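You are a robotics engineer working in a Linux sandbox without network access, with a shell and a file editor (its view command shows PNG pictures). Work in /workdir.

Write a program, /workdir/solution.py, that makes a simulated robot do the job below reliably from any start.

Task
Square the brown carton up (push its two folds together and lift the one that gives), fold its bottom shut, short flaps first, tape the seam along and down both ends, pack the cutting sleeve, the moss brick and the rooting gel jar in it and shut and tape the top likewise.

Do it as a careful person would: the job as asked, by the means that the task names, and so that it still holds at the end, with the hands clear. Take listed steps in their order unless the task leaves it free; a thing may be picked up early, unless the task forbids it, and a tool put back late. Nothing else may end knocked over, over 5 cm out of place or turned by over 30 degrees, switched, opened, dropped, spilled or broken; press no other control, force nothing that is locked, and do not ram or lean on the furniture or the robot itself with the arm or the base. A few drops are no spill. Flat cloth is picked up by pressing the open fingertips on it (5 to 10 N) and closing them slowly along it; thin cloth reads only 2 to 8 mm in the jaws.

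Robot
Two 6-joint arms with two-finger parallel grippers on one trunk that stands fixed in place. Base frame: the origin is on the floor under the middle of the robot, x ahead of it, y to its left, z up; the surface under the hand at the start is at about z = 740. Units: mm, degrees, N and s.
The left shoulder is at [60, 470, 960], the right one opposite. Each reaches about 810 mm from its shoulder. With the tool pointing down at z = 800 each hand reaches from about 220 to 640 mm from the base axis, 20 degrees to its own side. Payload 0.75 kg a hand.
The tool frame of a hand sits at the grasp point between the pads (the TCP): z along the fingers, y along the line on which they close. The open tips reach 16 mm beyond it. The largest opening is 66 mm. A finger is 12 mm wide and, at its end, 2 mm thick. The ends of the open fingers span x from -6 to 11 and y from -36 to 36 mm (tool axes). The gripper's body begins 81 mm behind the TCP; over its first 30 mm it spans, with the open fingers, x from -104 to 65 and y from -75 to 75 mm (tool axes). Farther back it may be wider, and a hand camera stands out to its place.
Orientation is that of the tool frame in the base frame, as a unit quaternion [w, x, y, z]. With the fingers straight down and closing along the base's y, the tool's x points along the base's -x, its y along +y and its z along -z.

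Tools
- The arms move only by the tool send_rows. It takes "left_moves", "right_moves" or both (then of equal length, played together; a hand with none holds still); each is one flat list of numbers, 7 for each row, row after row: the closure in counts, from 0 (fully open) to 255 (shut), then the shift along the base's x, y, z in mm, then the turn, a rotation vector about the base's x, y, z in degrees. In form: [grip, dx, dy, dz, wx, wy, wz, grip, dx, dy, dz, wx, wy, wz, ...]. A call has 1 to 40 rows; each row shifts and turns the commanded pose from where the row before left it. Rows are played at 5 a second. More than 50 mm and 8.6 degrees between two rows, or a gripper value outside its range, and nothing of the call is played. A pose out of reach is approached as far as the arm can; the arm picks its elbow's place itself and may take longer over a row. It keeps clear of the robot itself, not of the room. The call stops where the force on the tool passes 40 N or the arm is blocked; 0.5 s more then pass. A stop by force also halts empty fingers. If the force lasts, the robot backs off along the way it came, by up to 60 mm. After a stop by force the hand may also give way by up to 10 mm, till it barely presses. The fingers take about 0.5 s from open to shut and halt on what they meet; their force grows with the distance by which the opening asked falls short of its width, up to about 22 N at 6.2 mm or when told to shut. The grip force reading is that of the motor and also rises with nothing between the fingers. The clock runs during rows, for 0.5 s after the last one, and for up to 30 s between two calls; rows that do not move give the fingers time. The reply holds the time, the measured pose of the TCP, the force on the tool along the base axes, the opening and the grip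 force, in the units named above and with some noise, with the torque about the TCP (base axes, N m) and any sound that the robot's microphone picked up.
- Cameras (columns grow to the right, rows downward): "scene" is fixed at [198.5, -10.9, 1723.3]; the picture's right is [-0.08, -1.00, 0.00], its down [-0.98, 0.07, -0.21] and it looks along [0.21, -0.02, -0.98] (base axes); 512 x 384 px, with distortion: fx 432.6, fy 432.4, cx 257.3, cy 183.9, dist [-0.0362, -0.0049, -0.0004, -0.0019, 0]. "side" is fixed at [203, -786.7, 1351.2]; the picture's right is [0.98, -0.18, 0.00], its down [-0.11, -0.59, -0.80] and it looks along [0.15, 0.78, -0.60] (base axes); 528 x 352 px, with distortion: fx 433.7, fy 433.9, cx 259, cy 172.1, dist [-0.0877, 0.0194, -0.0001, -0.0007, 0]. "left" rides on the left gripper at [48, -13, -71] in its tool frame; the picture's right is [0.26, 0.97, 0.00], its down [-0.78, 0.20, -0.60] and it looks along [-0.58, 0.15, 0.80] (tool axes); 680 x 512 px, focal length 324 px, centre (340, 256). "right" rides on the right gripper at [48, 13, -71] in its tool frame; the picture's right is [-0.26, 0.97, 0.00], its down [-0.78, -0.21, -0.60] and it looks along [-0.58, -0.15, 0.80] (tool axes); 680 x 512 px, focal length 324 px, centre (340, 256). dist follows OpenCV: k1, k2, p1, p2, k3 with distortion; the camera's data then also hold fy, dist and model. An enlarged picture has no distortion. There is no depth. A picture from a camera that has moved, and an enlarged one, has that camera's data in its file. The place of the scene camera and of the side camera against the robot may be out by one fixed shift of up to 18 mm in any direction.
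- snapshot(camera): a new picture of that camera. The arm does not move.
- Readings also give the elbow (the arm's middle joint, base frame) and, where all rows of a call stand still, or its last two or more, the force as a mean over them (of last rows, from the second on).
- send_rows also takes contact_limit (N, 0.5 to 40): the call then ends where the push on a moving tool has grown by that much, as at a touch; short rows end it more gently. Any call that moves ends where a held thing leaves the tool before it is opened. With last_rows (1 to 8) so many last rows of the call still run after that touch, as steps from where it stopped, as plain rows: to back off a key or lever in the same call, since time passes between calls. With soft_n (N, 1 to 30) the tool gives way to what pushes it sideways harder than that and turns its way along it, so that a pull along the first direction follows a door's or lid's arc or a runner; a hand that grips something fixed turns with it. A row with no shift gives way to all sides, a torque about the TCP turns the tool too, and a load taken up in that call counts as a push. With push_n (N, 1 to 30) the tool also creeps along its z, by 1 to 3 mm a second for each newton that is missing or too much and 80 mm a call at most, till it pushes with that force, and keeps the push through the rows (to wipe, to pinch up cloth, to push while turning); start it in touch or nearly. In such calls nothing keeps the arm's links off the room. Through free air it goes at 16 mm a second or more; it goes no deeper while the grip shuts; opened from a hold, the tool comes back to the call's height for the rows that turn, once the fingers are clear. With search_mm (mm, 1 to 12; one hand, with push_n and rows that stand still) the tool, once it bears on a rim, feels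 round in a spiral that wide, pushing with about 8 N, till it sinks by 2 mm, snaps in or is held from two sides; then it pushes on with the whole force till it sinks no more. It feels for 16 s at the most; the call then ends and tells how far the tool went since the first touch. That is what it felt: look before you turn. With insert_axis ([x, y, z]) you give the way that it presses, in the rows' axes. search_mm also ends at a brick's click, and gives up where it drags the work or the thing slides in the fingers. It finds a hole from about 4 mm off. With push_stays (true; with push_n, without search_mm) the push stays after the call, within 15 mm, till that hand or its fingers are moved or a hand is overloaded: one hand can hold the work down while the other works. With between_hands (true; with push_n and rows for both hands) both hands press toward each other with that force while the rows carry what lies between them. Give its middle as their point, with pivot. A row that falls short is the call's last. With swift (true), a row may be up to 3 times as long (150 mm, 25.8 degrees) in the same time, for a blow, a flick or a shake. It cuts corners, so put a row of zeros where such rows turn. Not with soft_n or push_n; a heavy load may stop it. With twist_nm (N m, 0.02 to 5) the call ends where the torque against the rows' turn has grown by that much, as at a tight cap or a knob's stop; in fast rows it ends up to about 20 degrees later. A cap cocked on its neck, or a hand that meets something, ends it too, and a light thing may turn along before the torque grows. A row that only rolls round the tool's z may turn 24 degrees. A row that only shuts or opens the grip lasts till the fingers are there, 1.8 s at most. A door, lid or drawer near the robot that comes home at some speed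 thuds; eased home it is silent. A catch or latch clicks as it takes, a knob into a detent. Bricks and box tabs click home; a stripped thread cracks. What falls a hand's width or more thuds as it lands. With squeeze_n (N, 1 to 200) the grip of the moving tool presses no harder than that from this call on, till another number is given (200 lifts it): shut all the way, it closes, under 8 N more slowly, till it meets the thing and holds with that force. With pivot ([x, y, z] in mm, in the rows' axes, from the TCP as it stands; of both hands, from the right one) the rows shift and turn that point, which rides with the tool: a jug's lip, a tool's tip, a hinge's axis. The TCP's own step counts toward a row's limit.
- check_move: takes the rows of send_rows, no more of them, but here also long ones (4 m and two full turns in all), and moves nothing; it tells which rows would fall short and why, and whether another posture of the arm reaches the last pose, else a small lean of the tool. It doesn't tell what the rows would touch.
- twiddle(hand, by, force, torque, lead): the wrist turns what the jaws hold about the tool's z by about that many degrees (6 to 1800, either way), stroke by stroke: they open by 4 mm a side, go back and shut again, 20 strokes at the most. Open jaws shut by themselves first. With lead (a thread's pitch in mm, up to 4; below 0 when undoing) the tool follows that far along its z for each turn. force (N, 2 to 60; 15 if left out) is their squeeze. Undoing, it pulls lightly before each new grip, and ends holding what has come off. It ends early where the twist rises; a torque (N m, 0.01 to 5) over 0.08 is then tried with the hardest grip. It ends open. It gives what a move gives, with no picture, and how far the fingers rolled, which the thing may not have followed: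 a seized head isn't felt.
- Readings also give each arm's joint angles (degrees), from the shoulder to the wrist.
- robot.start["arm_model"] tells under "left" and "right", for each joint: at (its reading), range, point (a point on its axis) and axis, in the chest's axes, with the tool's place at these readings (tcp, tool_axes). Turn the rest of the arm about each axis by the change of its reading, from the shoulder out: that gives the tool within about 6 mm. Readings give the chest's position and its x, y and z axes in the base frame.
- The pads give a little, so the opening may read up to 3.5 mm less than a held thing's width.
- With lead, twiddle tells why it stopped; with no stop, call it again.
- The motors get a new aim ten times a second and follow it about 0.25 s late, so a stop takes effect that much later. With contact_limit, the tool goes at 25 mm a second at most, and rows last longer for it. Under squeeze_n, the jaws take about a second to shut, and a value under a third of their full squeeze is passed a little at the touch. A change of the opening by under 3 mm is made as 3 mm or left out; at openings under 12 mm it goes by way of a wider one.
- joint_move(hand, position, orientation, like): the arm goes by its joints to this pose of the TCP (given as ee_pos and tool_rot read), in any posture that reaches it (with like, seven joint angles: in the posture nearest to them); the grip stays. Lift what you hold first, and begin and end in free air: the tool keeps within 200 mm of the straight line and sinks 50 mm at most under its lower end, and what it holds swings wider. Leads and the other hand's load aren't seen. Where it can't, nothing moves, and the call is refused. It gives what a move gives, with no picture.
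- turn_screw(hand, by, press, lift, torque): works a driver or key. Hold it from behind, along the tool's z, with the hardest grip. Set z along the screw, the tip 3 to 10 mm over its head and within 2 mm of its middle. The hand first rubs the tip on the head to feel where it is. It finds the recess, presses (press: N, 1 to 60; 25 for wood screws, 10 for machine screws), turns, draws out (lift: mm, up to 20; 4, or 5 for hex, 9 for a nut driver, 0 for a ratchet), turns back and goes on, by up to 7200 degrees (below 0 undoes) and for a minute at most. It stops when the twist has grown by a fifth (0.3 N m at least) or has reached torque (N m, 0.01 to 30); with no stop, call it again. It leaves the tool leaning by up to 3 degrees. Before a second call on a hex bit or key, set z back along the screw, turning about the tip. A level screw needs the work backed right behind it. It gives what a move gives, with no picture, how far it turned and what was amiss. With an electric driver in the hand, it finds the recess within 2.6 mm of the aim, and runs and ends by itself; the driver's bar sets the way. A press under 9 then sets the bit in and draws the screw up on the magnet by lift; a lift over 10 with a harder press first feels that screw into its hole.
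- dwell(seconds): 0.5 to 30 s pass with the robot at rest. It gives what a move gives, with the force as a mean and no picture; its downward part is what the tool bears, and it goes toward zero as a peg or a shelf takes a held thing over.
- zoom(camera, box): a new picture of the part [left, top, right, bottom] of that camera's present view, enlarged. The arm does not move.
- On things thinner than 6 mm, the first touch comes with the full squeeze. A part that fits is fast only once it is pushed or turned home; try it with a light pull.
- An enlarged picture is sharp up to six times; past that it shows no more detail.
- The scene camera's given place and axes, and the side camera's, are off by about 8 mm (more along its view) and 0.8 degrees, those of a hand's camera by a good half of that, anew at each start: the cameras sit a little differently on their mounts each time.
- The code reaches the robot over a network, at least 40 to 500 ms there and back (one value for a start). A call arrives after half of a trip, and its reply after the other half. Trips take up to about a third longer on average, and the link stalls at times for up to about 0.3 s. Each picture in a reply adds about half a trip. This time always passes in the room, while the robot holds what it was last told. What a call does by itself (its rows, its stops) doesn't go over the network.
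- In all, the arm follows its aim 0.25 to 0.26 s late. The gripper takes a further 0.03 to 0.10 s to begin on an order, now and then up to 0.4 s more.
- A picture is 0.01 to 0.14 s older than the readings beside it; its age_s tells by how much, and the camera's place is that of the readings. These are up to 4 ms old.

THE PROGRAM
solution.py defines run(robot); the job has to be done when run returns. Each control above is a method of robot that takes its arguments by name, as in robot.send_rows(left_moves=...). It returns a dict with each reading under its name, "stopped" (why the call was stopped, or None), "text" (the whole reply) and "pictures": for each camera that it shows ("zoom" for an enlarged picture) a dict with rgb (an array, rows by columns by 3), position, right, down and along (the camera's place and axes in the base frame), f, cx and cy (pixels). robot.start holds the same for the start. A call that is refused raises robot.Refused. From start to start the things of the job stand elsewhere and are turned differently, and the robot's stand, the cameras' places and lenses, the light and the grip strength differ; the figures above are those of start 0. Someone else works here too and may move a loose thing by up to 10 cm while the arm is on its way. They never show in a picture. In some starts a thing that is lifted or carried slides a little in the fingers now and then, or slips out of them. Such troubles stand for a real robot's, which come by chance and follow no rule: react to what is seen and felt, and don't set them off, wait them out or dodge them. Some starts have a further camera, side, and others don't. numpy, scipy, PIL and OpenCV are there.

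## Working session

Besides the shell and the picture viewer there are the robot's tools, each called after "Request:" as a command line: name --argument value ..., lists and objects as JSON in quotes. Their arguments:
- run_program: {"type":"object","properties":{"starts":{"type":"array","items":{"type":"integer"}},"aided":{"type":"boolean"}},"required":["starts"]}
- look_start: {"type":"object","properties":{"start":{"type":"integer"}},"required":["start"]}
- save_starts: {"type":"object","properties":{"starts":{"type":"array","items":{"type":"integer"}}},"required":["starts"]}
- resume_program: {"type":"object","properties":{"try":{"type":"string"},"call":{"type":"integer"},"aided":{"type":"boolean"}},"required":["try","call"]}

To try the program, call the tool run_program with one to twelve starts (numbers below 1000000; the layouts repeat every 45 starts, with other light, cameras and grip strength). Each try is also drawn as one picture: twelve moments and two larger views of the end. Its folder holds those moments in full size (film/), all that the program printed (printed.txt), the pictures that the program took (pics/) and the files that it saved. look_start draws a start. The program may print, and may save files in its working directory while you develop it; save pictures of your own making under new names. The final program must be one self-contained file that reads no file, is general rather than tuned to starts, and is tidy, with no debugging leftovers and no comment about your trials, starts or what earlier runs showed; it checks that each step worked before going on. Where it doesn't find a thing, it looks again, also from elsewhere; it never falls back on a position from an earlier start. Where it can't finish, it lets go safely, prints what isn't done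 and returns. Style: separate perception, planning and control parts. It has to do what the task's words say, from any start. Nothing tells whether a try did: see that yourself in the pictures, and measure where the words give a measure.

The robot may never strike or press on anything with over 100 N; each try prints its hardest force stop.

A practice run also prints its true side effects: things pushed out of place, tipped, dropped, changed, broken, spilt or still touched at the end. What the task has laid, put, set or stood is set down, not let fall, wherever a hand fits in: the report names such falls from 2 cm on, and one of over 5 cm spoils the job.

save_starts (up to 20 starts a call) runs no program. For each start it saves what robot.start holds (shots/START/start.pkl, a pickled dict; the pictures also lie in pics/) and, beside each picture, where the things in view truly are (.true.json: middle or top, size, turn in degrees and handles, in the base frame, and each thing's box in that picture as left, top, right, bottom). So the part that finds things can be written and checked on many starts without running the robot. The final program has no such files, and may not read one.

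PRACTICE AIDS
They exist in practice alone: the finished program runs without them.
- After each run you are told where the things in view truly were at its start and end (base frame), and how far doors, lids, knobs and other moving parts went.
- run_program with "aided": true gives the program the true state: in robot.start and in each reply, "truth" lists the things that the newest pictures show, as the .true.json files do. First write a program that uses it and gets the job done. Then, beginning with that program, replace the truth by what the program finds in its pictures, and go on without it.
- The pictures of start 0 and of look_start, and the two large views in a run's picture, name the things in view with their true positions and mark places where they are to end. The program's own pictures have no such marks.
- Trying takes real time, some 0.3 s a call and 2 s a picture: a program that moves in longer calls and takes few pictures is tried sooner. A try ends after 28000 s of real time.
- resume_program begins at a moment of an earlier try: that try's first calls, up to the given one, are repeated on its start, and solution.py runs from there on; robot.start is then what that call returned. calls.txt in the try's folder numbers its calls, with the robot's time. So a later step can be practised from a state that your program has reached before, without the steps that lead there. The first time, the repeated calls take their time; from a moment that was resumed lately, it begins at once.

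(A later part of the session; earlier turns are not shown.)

```bash
cd /workdir && cat prog/40_view.py prog/42_carton.py
```

```text
# ======================================================================================
# Perception: pictures, and how a model is compared with them
# ======================================================================================

FINGER = np.array([(x, y, 17.5) for x in (-2.5, 9.5) for y in (-0.7, 2)]
                  + [(x, y, -56) for x in (-37, 27.5) for y in (8, 26)])


def table_white(rgb):
    """The log colour of the table top, which is the commonest light grey in a picture."""
    tone = np.log(cv2.blur(rgb, (5, 5))[::4, ::4].reshape(-1, 3) + 4.0)
    u, v, level = chroma(tone)
    grey = (level > np.log(70)) & (np.abs(u) < 0.2) & (np.abs(v) < 0.2) & (u + v < 0.3)
    if grey.sum() < 200:
        return np.full(3, np.nan)
    counts, us, vs = np.histogram2d(u[grey], v[grey], bins=40, range=[[-0.2, 0.2]] * 2)
    i, j = np.unravel_index(cv2.GaussianBlur(counts, (0, 0), 1.2).argmax(), counts.shape)
    return np.median(tone[grey & (np.hypot(u - us[i] - 0.005, v - vs[j] - 0.005) < 0.03)], axis=0)


def chroma(tone):
    """Red against green, green against blue, and the level, of colours in log units."""
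    return tone[..., 0] - tone[..., 1], tone[..., 1] - tone[..., 2], tone[..., 1]


def is_card(tone):
    u, v, level = chroma(tone)
    return (u > 0.08) & (v > 0.09) & (v < 2.4 * u) & (u < 0.55) & (u < 1.25 * v) & (level > -1.7)


def is_warm(tone, low, high, saturation):
    """Whether a colour's hue lies in a range that runs from 0 for red to 1 for yellow."""
    green, blue = np.exp(tone[..., 1] - tone[..., 0]), np.exp(tone[..., 2] - tone[..., 0])
    return (1 - blue > saturation) & (green - blue > low * (1 - blue)) & (green - blue < high * (1 - blue))


def is_red(tone):
    return is_warm(tone, -0.2, 0.3, 0.33)


def is_orange(tone):
    return is_warm(tone, 0.3, 0.66, 0.42)


def is_gun(tone):
    return is_red(tone) | is_orange(tone)


def is_yellow(tone):
    return is_warm(tone, 0.57, 0.95, 0.17)


def is_green(tone):
    u, v, _ = chroma(tone)
    return (u < -0.06) & (v > 0.2)


def is_grey(tone):
    u, v, level = chroma(tone)
    return (np.hypot(u, v) < 0.13) & (level > -1.2)


class View:
    """One picture of a hand's camera, with the camera's true place."""

    def __init__(self, picture, arm, q, opening, other_arm):
        self.rgb, self.arm, self.q = picture["rgb"], arm, q
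        self.focal, self.centre = picture["f"], vec(picture["cx"], picture["cy"]) - 0.5
        self.size = vec(*self.rgb.shape[1::-1])
        self.image = cv2.GaussianBlur(self.rgb.astype(np.float32), (0, 0), 0.7)
        self.white = table_white(self.rgb)
        self.eye, self.axes = arm.camera(q)
        self.hidden = np.zeros(self.rgb.shape[:2], np.uint8)
        p, R = arm.pose(q)
        bodies = [p + ((FINGER + (0, opening / 2, 0)) * (1, side, 1)) @ R.T for side in (-1, 1)]
        bodies += [centre + 1.2 * radius * RING @ frame(centre - self.eye, self.axes[:, 0]).T
                   for centre, radius in zip(*other_arm) if self.depth(centre) > 2 * radius]
        self.hide(bodies)

    def hide(self, bodies):
        """Leave out what some convex bodies, each given by points, cover."""
        for body in bodies:
            cv2.fillConvexPoly(self.hidden, cv2.convexHull(self.project(body).round().astype(np.int32)), 1)

    def depth(self, points):
        return (points - self.eye) @ self.axes[:, 2]

    def project(self, points, camera=None):
        eye, axes = camera or (self.eye, self.axes)
        local = (points - eye) @ axes
        return self.centre + self.focal * local[..., :2] / np.maximum(local[..., 2:], 5)

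    def ray(self, pixels):
        flat = (pixels - self.centre) / self.focal
        return np.concatenate([flat, np.ones_like(flat[..., :1])], axis=-1) @ self.axes.T

    def sample(self, pixels):
        return cv2.remap(self.image, pixels.astype(np.float32), None, cv2.INTER_LINEAR,
                         borderMode=cv2.BORDER_REPLICATE)

    def tone(self, colours):
        return np.log(colours + 4) - self.white.astype(np.float32)

    def shows(self, pixels):
        """Whether these pixels lie in the picture and show something else than the robot."""
        inside = ((pixels > 1) & (pixels < self.size - 2)).all(axis=-1)
        column, row = np.moveaxis(np.where(inside[..., None], pixels + 0.5, 0).astype(int), -1, 0)
        return inside & (self.hidden[row, column] == 0)

    def votes(self, belongs, shrink):
        """A smaller map: 1 where the colour belongs to a thing, -1 where not, 0 where unknown."""
        tone = self.tone(self.image)
        fine = np.where(belongs(tone), 1, np.where(tone[..., 1] > -1.5, -1, 0)) * (1 - self.hidden)
        return cv2.resize(fine.astype(np.float32), None, fx=1 / shrink, fy=1 / shrink, interpolation=cv2.INTER_AREA)

    def tally(self, votes, bodies):
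        """The sum of the votes that some convex bodies, each given by points, cover."""
        mask = np.zeros(votes.shape, np.uint8)
        for body in bodies:
            polygon = ((self.project(body) + 0.5) * votes.shape[1] / self.size[0] - 0.5) * 16
            cv2.fillConvexPoly(mask, cv2.convexHull(polygon.astype(np.int32)), 1, shift=4)
        return float(np.vdot(votes, mask))


class Edges(namedtuple("Edges", "panel local pixel normal outer")):
    """Points on the edges of panels, and where they are in one picture."""

    def chosen(self, which, offset=0.0):
        moved = self._replace(pixel=self.pixel + self.normal * np.reshape(offset, (-1, 1)))
        return Edges(*(field[which] for field in moved))

    def misfit(self, boxes, view, camera=None):
        """How far, in pixels across each edge, the model lies from these points."""
        return ((view.project(boxes.points(self.panel, self.local), camera) - self.pixel) * self.normal).sum(1)


def visible_edges(boxes, view, spacing=8.0):
    """The edges of thin panels that a view should show, with normals that point off the panel."""
    panel, local, tangent, outward = [], [], [], []
    for i, (centre, axes, half) in enumerate(boxes):
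        facing = np.sign((view.eye - centre) @ axes[:, 2])
        for run, side in itertools.product((0, 1), (-1, 1)):
            count = max(2, int(2 * half[run] / spacing))
            points = np.full((count, 3), facing)
            points[:, run], points[:, 1 - run] = (np.arange(count) + 0.5) / count * 2 - 1, side
            local.append(points)
            panel += [i] * count
            tangent += [axes[:, run]] * count
            outward += [axes[:, 1 - run] * side] * count
    panel, local, tangent, outward = np.array(panel), np.vstack(local), np.array(tangent), np.array(outward)
    points = boxes.points(panel, local)
    pixel, distance = view.project(points), norm(points - view.eye, axis=1)
    normal = unit(view.project(points + tangent) - pixel)[:, ::-1] * (1, -1)
    width = ((view.project(points + outward) - pixel) * normal).sum(1)
    normal *= np.sign(width)[:, None]

    def gap(probe):
        return (boxes.hits(view.eye, probe) - 1) * distance

    def clear(mm):
        return np.isinf(gap(view.eye + view.ray(pixel + normal * (mm * view.focal / distance)[:, None])))

    seen = view.shows(pixel) & (view.depth(points) > 30) & (np.abs(width) * distance > 0.2 * view.focal)
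    seen &= (gap(points - 0.3 * outward) > -0.8) & (gap(points - 5 * outward) > -0.8)
    seen &= np.abs(gap(points + 1.5 * outward)) > 0.4
    return Edges(panel, local, pixel, normal, clear(9) & clear(18)).chosen(seen)


def profiles(view, edges, offsets):
    """Colours across each edge point, and whether the picture shows them."""
    pixels = edges.pixel[:, None] + edges.normal[:, None] * offsets[:, None]
    along = edges.normal[:, None, ::-1] * (1, -1)
    return sum(view.sample(pixels + along * k) for k in (-1.5, 0, 1.5)) / 3, view.shows(pixels)


def nearest_outline(view, edges, reach):
    """Move outer edge points to the nearest place where card gives way to the table."""
    if not len(edges.panel):
        return edges
    offsets = np.arange(-reach - 6, reach + 7.0)
    colours, shown = profiles(view, edges, offsets)
    tone = view.tone(colours)
    u, v, level = chroma(tone)
    card = is_card(tone) & shown
    grey = ~card & shown & (level > -0.9) & (np.hypot(u, v) < 0.2)

    def at(array, k):
        return array[:, 6 + k:len(offsets) - 6 + k]

    border = at(card, -6) & at(card, -3) & at(card, 0) & ~at(card, 1) & (at(grey, 3) | at(grey, 5) | at(grey, 6))
    nearest = np.where(border, np.abs(offsets[6:-6]), np.inf).argmin(1)
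    return edges.chosen(border.any(1) & edges.outer, offsets[6 + nearest] + 0.5)


def contrast(colours):
    """The strength of the change at each place of the profiles, mostly of its hue."""
    change = (colours[:, 2:] - colours[:, :-2]) / (colours[:, :6].mean((1, 2))[:, None, None] + 10)
    level = change.mean(2)
    return np.pad(np.sqrt(level ** 2 + 4 * ((change - level[..., None]) ** 2).mean(2)), ((0, 0), (1, 1)))


def nearest_edges(view, edges, reach):
    """Move edge points to the first clear step in the picture, coming from their panel."""
    if not len(edges.panel):
        return edges
    offsets = np.arange(-reach - 3, reach + 3.1, 0.5)
    colours, shown = profiles(view, edges, offsets)
    strength = contrast(colours)
    middle = strength[:, 6:-6]
    peak = (middle >= strength[:, 5:-7]) & (middle > strength[:, 7:-5])
    peak &= (middle > 0.035) & (middle > 0.35 * middle.max(1, keepdims=True))
    i, j = np.arange(len(peak)), peak.argmax(1) + 6
    before, top, after = strength[i, j - 1], strength[i, j], strength[i, j + 1]
    offset = offsets[j] + 0.25 * (before - after) / np.minimum(before - 2 * top + after, -1e-9)
    tone = view.tone(colours)
    return edges.chosen(peak.any(1) & shown.all(1) & is_card(tone[i, j - 5]) & (tone[:, -1, 1] > -1.9), offset)


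def fit_to_edges(views, scene, x, spread, reaches, prior=None):
    """Refine `x`; `scene(x)` gives the panels and a camera pose (or None) for each view.

    Also gives, for each view, the share of the model's edge points that the picture bears out.
    """
    prior = x if prior is None else prior
    for reach in reaches:
        boxes, cameras = scene(x)
        for view, camera in zip(views, cameras):
            view.eye, view.axes = camera or (view.eye, view.axes)
        expected = [visible_edges(boxes, view) for view in views]
        search = nearest_outline if reach > 6 else nearest_edges
        found = [search(view, edges, reach) for view, edges in zip(views, expected)]

        def residuals(trial):
            boxes, cameras = scene(trial)
            misfits = [edges.misfit(boxes, view, camera) for edges, view, camera in zip(found, views, cameras)]
            return np.concatenate(misfits) / max(0.5, reach / 5)

        x = robust_fit(residuals, x, prior, spread, rounds=2)
    boxes, cameras = scene(x)
    shares = [(np.abs(edges.misfit(boxes, view, camera)) < 1.3).sum() / max(len(wanted.panel), 1)
              for edges, wanted, view, camera in zip(found, expected, views, cameras)]
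    return x, np.array(shares)


# ======================================================================================
# Perception: the carton, and the arms' errors against it
# ======================================================================================

def silhouette_score(views):
    """A function that tells which share of the card in the views a carton state explains."""
    votes = [view.votes(is_card, 4) for view in views]
    total = sum(np.maximum(vote, 0).sum() for vote in votes) + 1

    def score(carton):
        panels = carton.boxes().corners()
        return sum(view.tally(vote, panels) for view, vote in zip(views, votes)) / total

    return score


def search_carton(views, guess, reach, yaws):
    """The best place for a carton shaped like `guess`, within `reach` of it and turned by `yaws`."""
    score = silhouette_score(views)

    def placed(x):
        return guess.changed(x=x[0], y=x[1], yaw=x[2])

    shifts = np.arange(-(reach // 50), reach // 50 + 1) * 50
    trials = [vec(*guess.place[:2], guess.yaw) + step for step in itertools.product(shifts, shifts, yaws)]
    trials.sort(key=lambda x: -score(placed(x)))
    peaks = [climb(lambda x: score(placed(x)), x, (20, 20, 10)) for x in trials[:3]]
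    best, value = max(peaks, key=lambda peak: peak[1])
    return placed(best), value


def edge_support(views, boxes):
    """For each panel, how clearly the views show edges where it has them: from 0 to 1."""
    total, count = np.zeros((2, len(boxes.half)))
    for view in views:
        edges = visible_edges(boxes, view, 12)
        if len(edges.panel):
            strength = contrast(profiles(view, edges, np.arange(-3, 3.1, 0.5))[0])[:, 3:-3].max(1)
            np.add.at(total, edges.panel, strength ** 2 / (strength ** 2 + 0.04 ** 2))
            np.add.at(count, edges.panel, 1)
    return total / (count + 6)


def scan_flaps(views, carton, pair, angles):
    """The carton with a pair of its upper flaps each at the angle that the views bear out best."""
    upper, supports = carton.upper.copy(), []
    for angle in angles:
        upper[pair::2] = angle
        supports.append(edge_support(views, carton.changed(upper=upper).boxes())[1::3][pair::2])
    doubt = 0.001 * np.abs(np.reshape(angles, (-1, 1)) - carton.upper[pair::2])
    upper[pair::2] = np.array(angles)[(supports - doubt).argmax(0)]
    return carton.changed(upper=upper)


def refine_carton(views, carton, reaches):
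    """The nearest state whose edges lie on the views', and the share of them that the views bear out."""
    loose = 0.1 if carton.upper[::2].max() > 30 else 6
    spread = np.r_[10, 10, 1.5, 5, 0.5, 0.5, 6, [2, 2, 2, 2] if carton.lying else [6, loose, 6, loose], [1] * 4]
    state, shares = fit_to_edges(views, lambda state: (Carton(carton.lying, state).boxes(), [None] * len(views)),
                                 carton.state, spread, reaches)
    return Carton(carton.lying, state), shares.mean()


def fit_carton(views, guess, reach=50, yaws=(-20, 0, 20)):
    """The state of the carton, starting from a guess at it, and the share of its edges that the views bear out."""
    carton, _ = search_carton(views, guess, reach, yaws)
    score = silhouette_score(views)
    steps = np.r_[6, 6, 0, 3, 0, 0, 8 * carton.lying, [0] * 8]
    state, _ = climb(lambda state: score(Carton(guess.lying, state)), carton.state, steps, 3)
    carton, _ = refine_carton(views, Carton(guess.lying, state), (12, 6, 4))
    if not carton.lying:
        carton = scan_flaps(views, carton.changed(upper=guess.upper), 0, range(0, 91, 3))
        if carton.upper[::2].max() < 30:
            carton = scan_flaps(views, carton, 1, range(0, 112, 3))
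    return refine_carton(views, carton, (3, 2.5))


def locate_carton(views, guesses):
    """The best fit for any of the guesses, the first of which is the likeliest, and its share of the edges."""
    fits = [fit_carton(views, guesses[0])]
    if fits[0][1] < 0.6:
        fits += [fit_carton(views, guess, 150, range(-60, 61, 20) if guess.lying else range(-80, 91, 20)) for guess in guesses]
    return max(fits, key=lambda fit: fit[1])


def has_moved(views, carton):
    """Whether close views fit the carton clearly better somewhere else."""
    score, (x, y, _) = silhouette_score(views), carton.place
    elsewhere = [carton.changed(x=x + dx, y=y + dy) for reach in (20, 45, 70, 95) for dx, dy, _ in RING[::2] * reach]
    return max(map(score, elsewhere)) > score(carton) + 0.03


def bare_length(view, carton, side):
    """How many mm of the seam's half at the end `side`, and of the way down that end, have no tape."""
    top, end = Carton.RIM + Carton.CARD / 2, Carton.LONG / 2 + Carton.CARD
    line = [(side * x, top) for x in np.arange(1, end - 6, 3)] + [(side * end, top - z) for z in np.arange(6, 54, 3)]
    pixels = view.project(np.array([[carton.at(x, y, z) for y in (-46, -38, -15, -8, 8, 15, 38, 46)] for x, z in line]))
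    u, v, _ = chroma(view.tone(view.sample(pixels)))
    redness = u + 0.3 * v
    excess = np.minimum(redness[:, 2:4].mean(1), redness[:, 4:6].mean(1)) - redness[:, [0, 1, 6, 7]].mean(1)
    return 3 * np.count_nonzero(excess < 0.07)


def calibrate(views, carton):
    """Fit both arms' errors and the flat carton's place to the views; tells how well each agrees."""
    arms = {view.arm.hand: view.arm for view in views}

    def split(x):
        return carton.changed(x=x[0], y=x[1], yaw=x[2]), dict(zip(arms, x[3:].reshape(-1, 24)))

    def scene(x):
        flat, errors = split(x)
        return flat.boxes(), [view.arm.camera(view.q, errors[view.arm.hand]) for view in views]

    x = np.concatenate([[*carton.place[:2], carton.yaw], *(arm.errors for arm in arms.values())])
    prior = np.r_[x[:3], np.zeros(len(x) - 3)]
    spread = np.concatenate([[40, 40, 8], *(Arm.ERROR_SPREAD for _ in arms)])
    x, shares = fit_to_edges(views, scene, x, spread, (50, 35, 20, 10, 5, 3, 2.5), prior)
    carton, errors = split(x)
    for hand, arm in arms.items():
        arm.errors = errors[hand]
    return carton, shares
```

```bash
cd /workdir && cat prog/44_goods.py prog/50_motion.py
```

```text
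# ======================================================================================
# Perception: the goods and the tape gun
# ======================================================================================

class Plan:
    """What several views show on a level plane, as a map seen from above."""

    CELL, TURN = 2.0, 6

    def __init__(self, views, middle, reach, screens=None):
        steps = np.arange(-reach, reach + 1, self.CELL)
        self.points = middle + np.stack(np.meshgrid(steps, steps, [0.0], indexing="ij"), axis=-1)[:, :, 0]
        self.tones, self.shown = [], []
        for view in views:
            pixels = view.project(self.points)
            shown = view.shows(pixels) & (unit(view.eye - self.points)[..., 2] > 0.5) & (view.depth(self.points) > 40)
            if screens is not None:
                shown &= (screens.hits(view.eye, self.points.reshape(-1, 3)) > 1).reshape(shown.shape)
            self.tones.append(view.tone(view.sample(pixels)))
            self.shown.append(cv2.erode(shown.astype(np.uint8), np.ones((3, 3))).astype(np.float32))
        self.count = sum(self.shown)

    def mean(self, maps):
        """The mean over the views that show each cell."""
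        return sum(each * shown for each, shown in zip(maps, self.shown)) / np.maximum(self.count, 1)

    def share(self, belongs):
        return self.mean(belongs(tone) for tone in self.tones)

    def edges(self):
        """For each direction, how clearly the colour changes that way: from 0 to 1."""
        tensors = []
        for tone, shown in zip(self.tones, self.shown):
            channels = np.dstack(chroma(tone)) * np.float32((1.5, 1.0, 1.0))
            gx, gy = (cv2.Sobel(channels, cv2.CV_32F, *order, scale=1 / 8) for order in ((0, 1), (1, 0)))
            a, b = (gx * gx - gy * gy).sum(2), 2 * (gx * gy).sum(2)
            power = np.hypot(a, b) + 1e-12
            grain = max(0.008, 5 * np.sqrt(np.median(power[shown > 0]))) if shown.any() else 1.0
            tensors.append((a / power, b / power, np.sqrt(power) / (np.sqrt(power) + grain)))
        return [self.mean(strength * np.maximum(a * np.float32(cosd(2 * angle)) + b * np.float32(sind(2 * angle)), 0) ** 2
                          for a, b, strength in tensors) for angle in range(0, 180, self.TURN)]

    def cell(self, points):
        return (points[..., :2] - self.points[0, 0, :2]) / self.CELL

    def value(self, array, points):
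        """A map's values at some points, interpolated."""
        cells = self.cell(points).reshape(1, -1, 2)[..., ::-1].astype(np.float32)
        return cv2.remap(array, cells, None, cv2.INTER_LINEAR)[0]


def find_bounds(views):
    """Where the free table top ends: at its near and left edge, and at the foot of the leaflet.

    Each bound is a straight border with bare table on one side, given by its middle and the way it faces.
    """
    plan = Plan(views, vec(480, 130, TABLE), 480)
    edges, bare, (x, y, _) = plan.edges(), plan.share(is_grey), np.moveaxis(plan.points, -1, 0)

    def rate(facing, length, allowed):
        normal = heading(facing)[:2]
        inside = np.roll(bare, np.round(normal * 7).astype(int), axis=(0, 1))
        evidence = cv2.dilate(edges[round(facing / Plan.TURN) % len(edges)], np.ones((3, 3))) * inside
        half = int(length / 2 / Plan.CELL)
        line = np.zeros((2 * half + 1,) * 2, np.float32)
        cv2.line(line, *(np.round(half + s * half * normal * (1, -1)).astype(int).tolist() for s in (-1, 1)), 1)
        score = cv2.filter2D(evidence.astype(np.float32), -1, line / line.sum(), borderType=cv2.BORDER_CONSTANT) * allowed
        return score.max(), Bound(plan.points.reshape(-1, 3)[score.argmax()], facing)

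    return [max((rate(facing + turn, length, allowed) for turn in range(-20, 21, 2)), key=lambda found: found[0])
            for facing, length, allowed in ((180, 400, x < 360), (90, 300, y > 280), (0, 420, (x > 520) & (x < 860)))]


def top_outline(size, is_round):
    """The top face of a good: four stretches of outline points with their normals, and points within."""
    if is_round:
        sides = [[(heading(a) * size[0] / 2, a) for a in range(k, k + 90, 12)] for k in range(0, 360, 90)]
    else:
        sides = [[(Rz(90 * k) @ vec(size[k % 2] / 2, t * size[1 - k % 2] / 2, 0), 90 * k)
                  for t in np.linspace(-0.85, 0.85, size[1 - k % 2] // 9)] for k in range(4)]
    return sides, np.array([point * scale for side in sides for point, _ in side[::2] for scale in (0.5, 0.85)])


def find_good(name, size, views, middle, reach, screens=None):
    """The best match for a good lying with `size` near `middle`, which is on its floor, and its score."""
    good = Good(name, size, middle, 0.0)
    margin = int(norm(size[:2]) / 2 / Plan.CELL) + 2
    plan = Plan(views, good.top, reach + margin * Plan.CELL, screens)
    colour = plan.share({"cutting sleeve": is_grey, "moss brick": is_green}.get(name, is_yellow))
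    edges, (sides, within) = plan.edges(), top_outline(size, good.round)
    wide = [cv2.dilate(each, np.ones((2, 2))) for each in edges]

    def rate(read, maps, yaw):
        """`read` gives a map's value at an offset from the good's middle."""
        along = [np.mean([read(maps[round((angle + yaw) / Plan.TURN) % len(maps)], Rz(yaw) @ point)
                          for point, angle in side], axis=0) for side in sides]
        filled = np.mean([read(colour, point) for point in within @ Rz(yaw).T], axis=0)
        return np.prod(np.add(along, 0.02), axis=0) ** 0.25 * np.minimum(filled / 0.6, 1)

    def everywhere(array, offset):
        i, j = margin + np.round(offset[:2] / Plan.CELL).astype(int)
        return array[i:i + len(array) - 2 * margin, j:j + len(array) - 2 * margin]

    yaws = [0] if good.round else range(0, 180, 3)
    scores = np.array([rate(everywhere, wide, yaw) for yaw in yaws])
    k, i, j = np.unravel_index(scores.argmax(), scores.shape)
    best, score = climb(lambda x: rate(lambda array, offset: plan.value(array, x + offset)[0], edges, x[2]),
                        [*plan.points[i + margin, j + margin, :2], yaws[k]], (1, 1, 0 if good.round else 1), 2)
    return good._replace(place=vec(*best[:2], middle[2]), yaw=best[2]), score


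def gun_score(views, shrink):
    """A function that tells how well a pose of the gun explains the views, and the most that it could."""
    maps = [(view, view.votes(is_red, shrink), view.votes(is_gun, shrink)) for view in views]

    def score(gun, most=False):
        reds, oranges = [gun.at(body) for body in Gun.RED], [gun.at(body) for body in Gun.ORANGE]
        total = 0.0
        for view, red, both in maps:
            shown = reds[:1 + ((view.eye - gun.at(Gun.HUB)) @ gun.R[:, 2] > 0)]
            red, both = (np.abs(np.sign(red)),) * 2 if most else (red, both)
            total += view.tally(red, shown) + view.tally(both, reds + oranges)
        return total

    return score


def find_gun(views):
    """The gun lying on its plate anywhere in the views, and how well it matches them."""

    def lying(x):
        """`x` is the place of the hub and the gun's yaw."""
        return Gun(vec(*x[:2], TABLE + Gun.HALF_WIDTH) - Rz(x[2]) @ (Gun.HUB * (1, 1, 0)), Rz(x[2]))

    trials = []
    for view in views:
        red = (is_red(view.tone(view.image)) & (view.hidden == 0)).astype(np.uint8)
        _, _, stats, centres = cv2.connectedComponentsWithStats(red)
        for i in np.argsort(-stats[1:, cv2.CC_STAT_AREA])[:2] + 1:
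            ray = view.ray(centres[i])
            hub = view.eye + ray * (TABLE + 54 - view.eye[2]) / min(ray[2], -0.1)
            trials += [vec(*hub[:2], yaw) for yaw in range(-180, 180, 15)]
    if not trials:
        return None, 0.0
    coarse, fine = gun_score(views, 4), gun_score(views, 2)
    best = max(trials, key=lambda x: coarse(lying(x)))
    best, _ = climb(lambda x: coarse(lying(x)), best, (10, 10, 6), 3)
    best, score = climb(lambda x: fine(lying(x)), best, (2, 2, 1), 3)
    return lying(best), score / max(fine(lying(best), most=True), 1)


def find_held_gun(view, tool, guess):
    """The gun's pose in the tool, where it can slide and pivot between the pads, and how well the view matches."""
    votes = view.votes(is_gun, 2)

    def held(x):
        """`x` is the roller's shift along the tool's x and z, and the grip's along its x."""
        R = Ry(atand(x[0] - x[2], Gun.ROLLER[0])) @ guess.R
        return Gun(guess.at(Gun.ROLLER) + vec(x[0], 0, x[1]) - R @ Gun.ROLLER, R)

    def score(x, votes=votes):
        gun = held(x).carried(*tool)
        return view.tally(votes, [gun.at(body) for body in (Gun.HANDLE, *Gun.ORANGE)]) - 0.5 * x[2] ** 2

    start = max((vec(x, z, 0) for x in range(-80, 81, 10) for z in range(-30, 41, 10)), key=score)
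    best, value = climb(score, start, (4, 4, 4), 4)
    return held(best), value / max(score(best, np.abs(np.sign(votes))), 200)


# ======================================================================================
# Planning: free space, ways through it, and places to look from
# ======================================================================================

class Way(namedtuple("Way", "p R grip", defaults=(None, None, None))):
    """A waypoint of a tool; what is left out stays as it was."""

    def after(self, last):
        return Way(*(old if new is None else new for new, old in zip(self, last)))

    def shifted(self, by):
        return self._replace(p=self.p + by)


def fingertip(point, R, grip=SHUT, finger=0):
    """The waypoint that puts the tips' middle, or the tip on the side `finger`, at `point`."""
    return Way(point - R @ vec(0, finger * opening_of(grip) / 2, TIP), R, grip)


def aim(azimuth, tilt):
    """The tool leaning to point toward `azimuth`, with its body's bulky side that way and its jaws across."""
    return Rz(azimuth) @ Ry(-tilt) @ DOWN


def inward(hand, yaw, tilt):
    """The tool leaning to point toward the other hand, its jaws in the plane of the lean."""
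    return Rz(yaw) @ Rx(-tilt * SIDE[hand]) @ DOWN


def opening_of(grip):
    return JAW * (1 - grip / SHUT)


def grip_for(opening):
    return float(np.clip(SHUT * (1 - opening / JAW), OPEN, SHUT))


def joint_tracks(arms, starts, ways, step, turn):
    """Straight lines through each hand's waypoints, in step, as rows of joint angles and grip."""
    last, tracks = dict(starts), {hand: [] for hand in ways}
    for i in range(max(map(len, ways.values()))):
        ends = {hand: way[min(i, len(way) - 1)].after(last[hand]) for hand, way in ways.items()}
        turns = {hand: rotation_vector(end.R @ last[hand].R.T) for hand, end in ends.items()}
        count = int(max(max(norm(end.p - last[hand].p) / step, norm(turns[hand]) / turn)
                        for hand, end in ends.items()) - 1e-6) + 1
        for hand, end in ends.items():
            p, R, grip = last[hand]
            for share in np.arange(1, count + 1) / count:
                q = arms[hand].joints(p + (end.p - p) * share, rotation(turns[hand] * share) @ R)
                tracks[hand].append(np.r_[q, grip + (end.grip - grip) * share])
        last.update(ends)
    tracks = {hand: np.array(track) for hand, track in tracks.items()}
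    for hand, track in tracks.items():
        if np.abs(np.diff(track[:, :6], axis=0)).max(initial=0) > 45:
            raise Unreachable(f"the {hand} wrist would have to swing round")
    return tracks


def reachable(arms, ways):
    """Whether the arms can follow these waypoints."""
    try:
        joint_tracks(arms, {hand: way[0].after(Way(grip=OPEN)) for hand, way in ways.items()}, ways, 40, 15)
    except Unreachable:
        return False
    return True


class Room:
    """What the arms keep clear of."""

    def __init__(self):
        self.things = {
            "table": block((-500, -1500, 0), (1500, 1500, TABLE)),
            "trunk": block((-500, -700, 0), (200, 700, 830)) + block((-500, -60, 0), (-120, 60, 1800)),
            "back": block((585, -1500, 0), (1500, 1500, 1010)) + block((640, -1500, 0), (1500, 1500, 1800)),
            "unknown": block((0, -1500, 0), (1500, 1500, TABLE + 70)),
        }

    def furnish(self, foot):
        """Replace the cautious guesses by the leaflet, which leans back from this foot."""
        del self.things["unknown"]
        leaflet = block((0, -225, 0), (200, 225, 340)).placed(foot.middle, Rz(foot.facing) @ Ry(30))
        self.things["back"] = leaflet + block((660, -1500, 1050), (1500, 1500, 1800))
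        self.things["clutter"] = block((foot.middle[0] + 40, -1500, 0), (1500, 1500, 830))

    def gauge(self, arm, opening, other_arm=None, ignore=()):
        """A function that gives the arm's clearance in each of some postures."""
        boxes = sum((boxes for name, boxes in self.things.items() if name not in ignore), Boxes())

        def clearance(q):
            centres, radii = arm.balls(np.atleast_2d(q)[:, :6], opening)
            gap = boxes.distance(centres)
            if other_arm is not None:
                apart = norm(centres[:, :, None] - other_arm[0], axis=3) - other_arm[1]
                gap = np.minimum(gap, apart.min(2) - 15)
            return (gap - radii).min(1)

        return clearance


LEVER = vec(9, 9, 7, 3.5, 3.5, 2)


def stride(a, b):
    """Roughly how far, in mm, the hand's parts move between two postures."""
    return norm((b - a) * LEVER, axis=-1)


def strain(q):
    """By how many degrees in all the joints are nearer to their limits than is comfortable."""
    return np.maximum(0, 15 - np.minimum(q - Arm.LOW, Arm.HIGH - q)).sum()


def joint_line(a, b, step):
    return np.linspace(a, b, int(stride(a, b) / step) + 2)[1:]


def plan_travel(arm, start, goal, clearance, margin=30.0):
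    """Postures from `start` to `goal` between which the joints can move straight."""
    ends = [(q, clearance(q)[0] - 3) for q in (start, goal)]

    def free(a, b):
        line = joint_line(a, b, 20)
        needed = np.min([np.full(len(line), margin)] + [gap + 0.08 * stride(q, line) for q, gap in ends], axis=0)
        return (clearance(line) >= needed).all()

    if free(start, goal):
        return [start, goal]
    random = np.random.default_rng(0)
    trees = [[[start]], [[goal]]]
    for attempt in range(600):
        tree, other = trees[attempt % 2], trees[1 - attempt % 2]
        aim = start + (goal - start) * random.random() + random.normal(size=6) * vec(20, 20, 20, 30, 25, 30)
        branch = min(tree, key=lambda path: stride(path[-1], aim))
        reach = min(1.0, random.uniform(60, 350) / stride(branch[-1], aim))
        node = np.clip(branch[-1] + (aim - branch[-1]) * reach, arm.LOW, arm.HIGH)
        if not free(branch[-1], node):
            continue
        tree.append(branch + [node])
        link = min(other, key=lambda path: stride(path[-1], node))
        if free(node, link[-1]):
            path = tree[-1] + link[::-1]
            return shortened(path[::-1] if attempt % 2 else path, free)
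    raise Unreachable(f"no free way for the {arm.hand} arm")


def shortened(path, free):
    short, i = [path[0]], 0
    while i < len(path) - 1:
        i = next(j for j in range(len(path) - 1, i, -1) if j == i + 1 or free(path[i], path[j]))
        short.append(path[i])
    return short


def rest_posture(arm):
    return arm.joints(vec(330, SIDE[arm.hand] * 430, 1090), DOWN)


def posture_looking(arm, target, offset, roll, spot=(0.0, -0.4)):
    """The posture with the camera at `target + offset` that shows the target at a picture spot."""
    eye, axes = arm.mount()
    sight = unit(-offset)
    R = frame(sight, [-1, 0, 0]) @ Rz(roll) @ frame(axes @ vec(*spot, 1), [1, 0, 0]).T
    return arm.joints(target + offset - R @ eye, R)


def plan_look(arm, clearance, target, azimuth, elevation, distance):
    """A roomy posture from which the camera sees `target` from about the given side."""
    rest, options = rest_posture(arm), []
    for da, de, scale, roll in itertools.product((0, -20, 20), (0, -10, 10), (1, 0.85, 1.15), range(-120, 121, 30)):
        try:
            q = posture_looking(arm, target, heading(azimuth + da, elevation + de) * distance * scale, roll)
        except Unreachable:
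            continue
        options.append((abs(da) + 2 * abs(de) + 120 * abs(scale - 1) + 0.15 * np.abs(q - rest)[3:].sum() + strain(q), q))
    for _, q in sorted(options, key=lambda option: option[0]):
        if clearance(q)[0] > 35:
            return q
    raise Unreachable(f"the {arm.hand} camera finds no place to look from")


def plan_calibration(arm, clearance, target, start, count=14):
    """Postures that look at `target` and differ in every joint, in a short order of visit."""
    random, options = np.random.default_rng(1), []
    for _ in range(4000):
        offset = heading(random.uniform(0, 360), random.uniform(35, 88)) * random.uniform(270, 430)
        try:
            q = posture_looking(arm, target, offset, random.uniform(-130, 130), random.uniform((-0.3, -0.5), (0.3, -0.2)))
        except Unreachable:
            continue
        if (np.minimum(q - arm.LOW, arm.HIGH - q) > 8).all() and abs(q[3]) < 130 and clearance(q)[0] > 55:
            options.append(q)
        if len(options) >= 150:
            break
    chosen, scale = [start], np.std(options, axis=0)
    for _ in range(count):
        chosen.append(max(options, key=lambda q: norm((q - chosen) / scale, axis=1).min()))
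    for i in range(1, count):
        chosen[i:] = sorted(chosen[i:], key=lambda q: stride(q, chosen[i - 1]))
    return chosen[1:]
```

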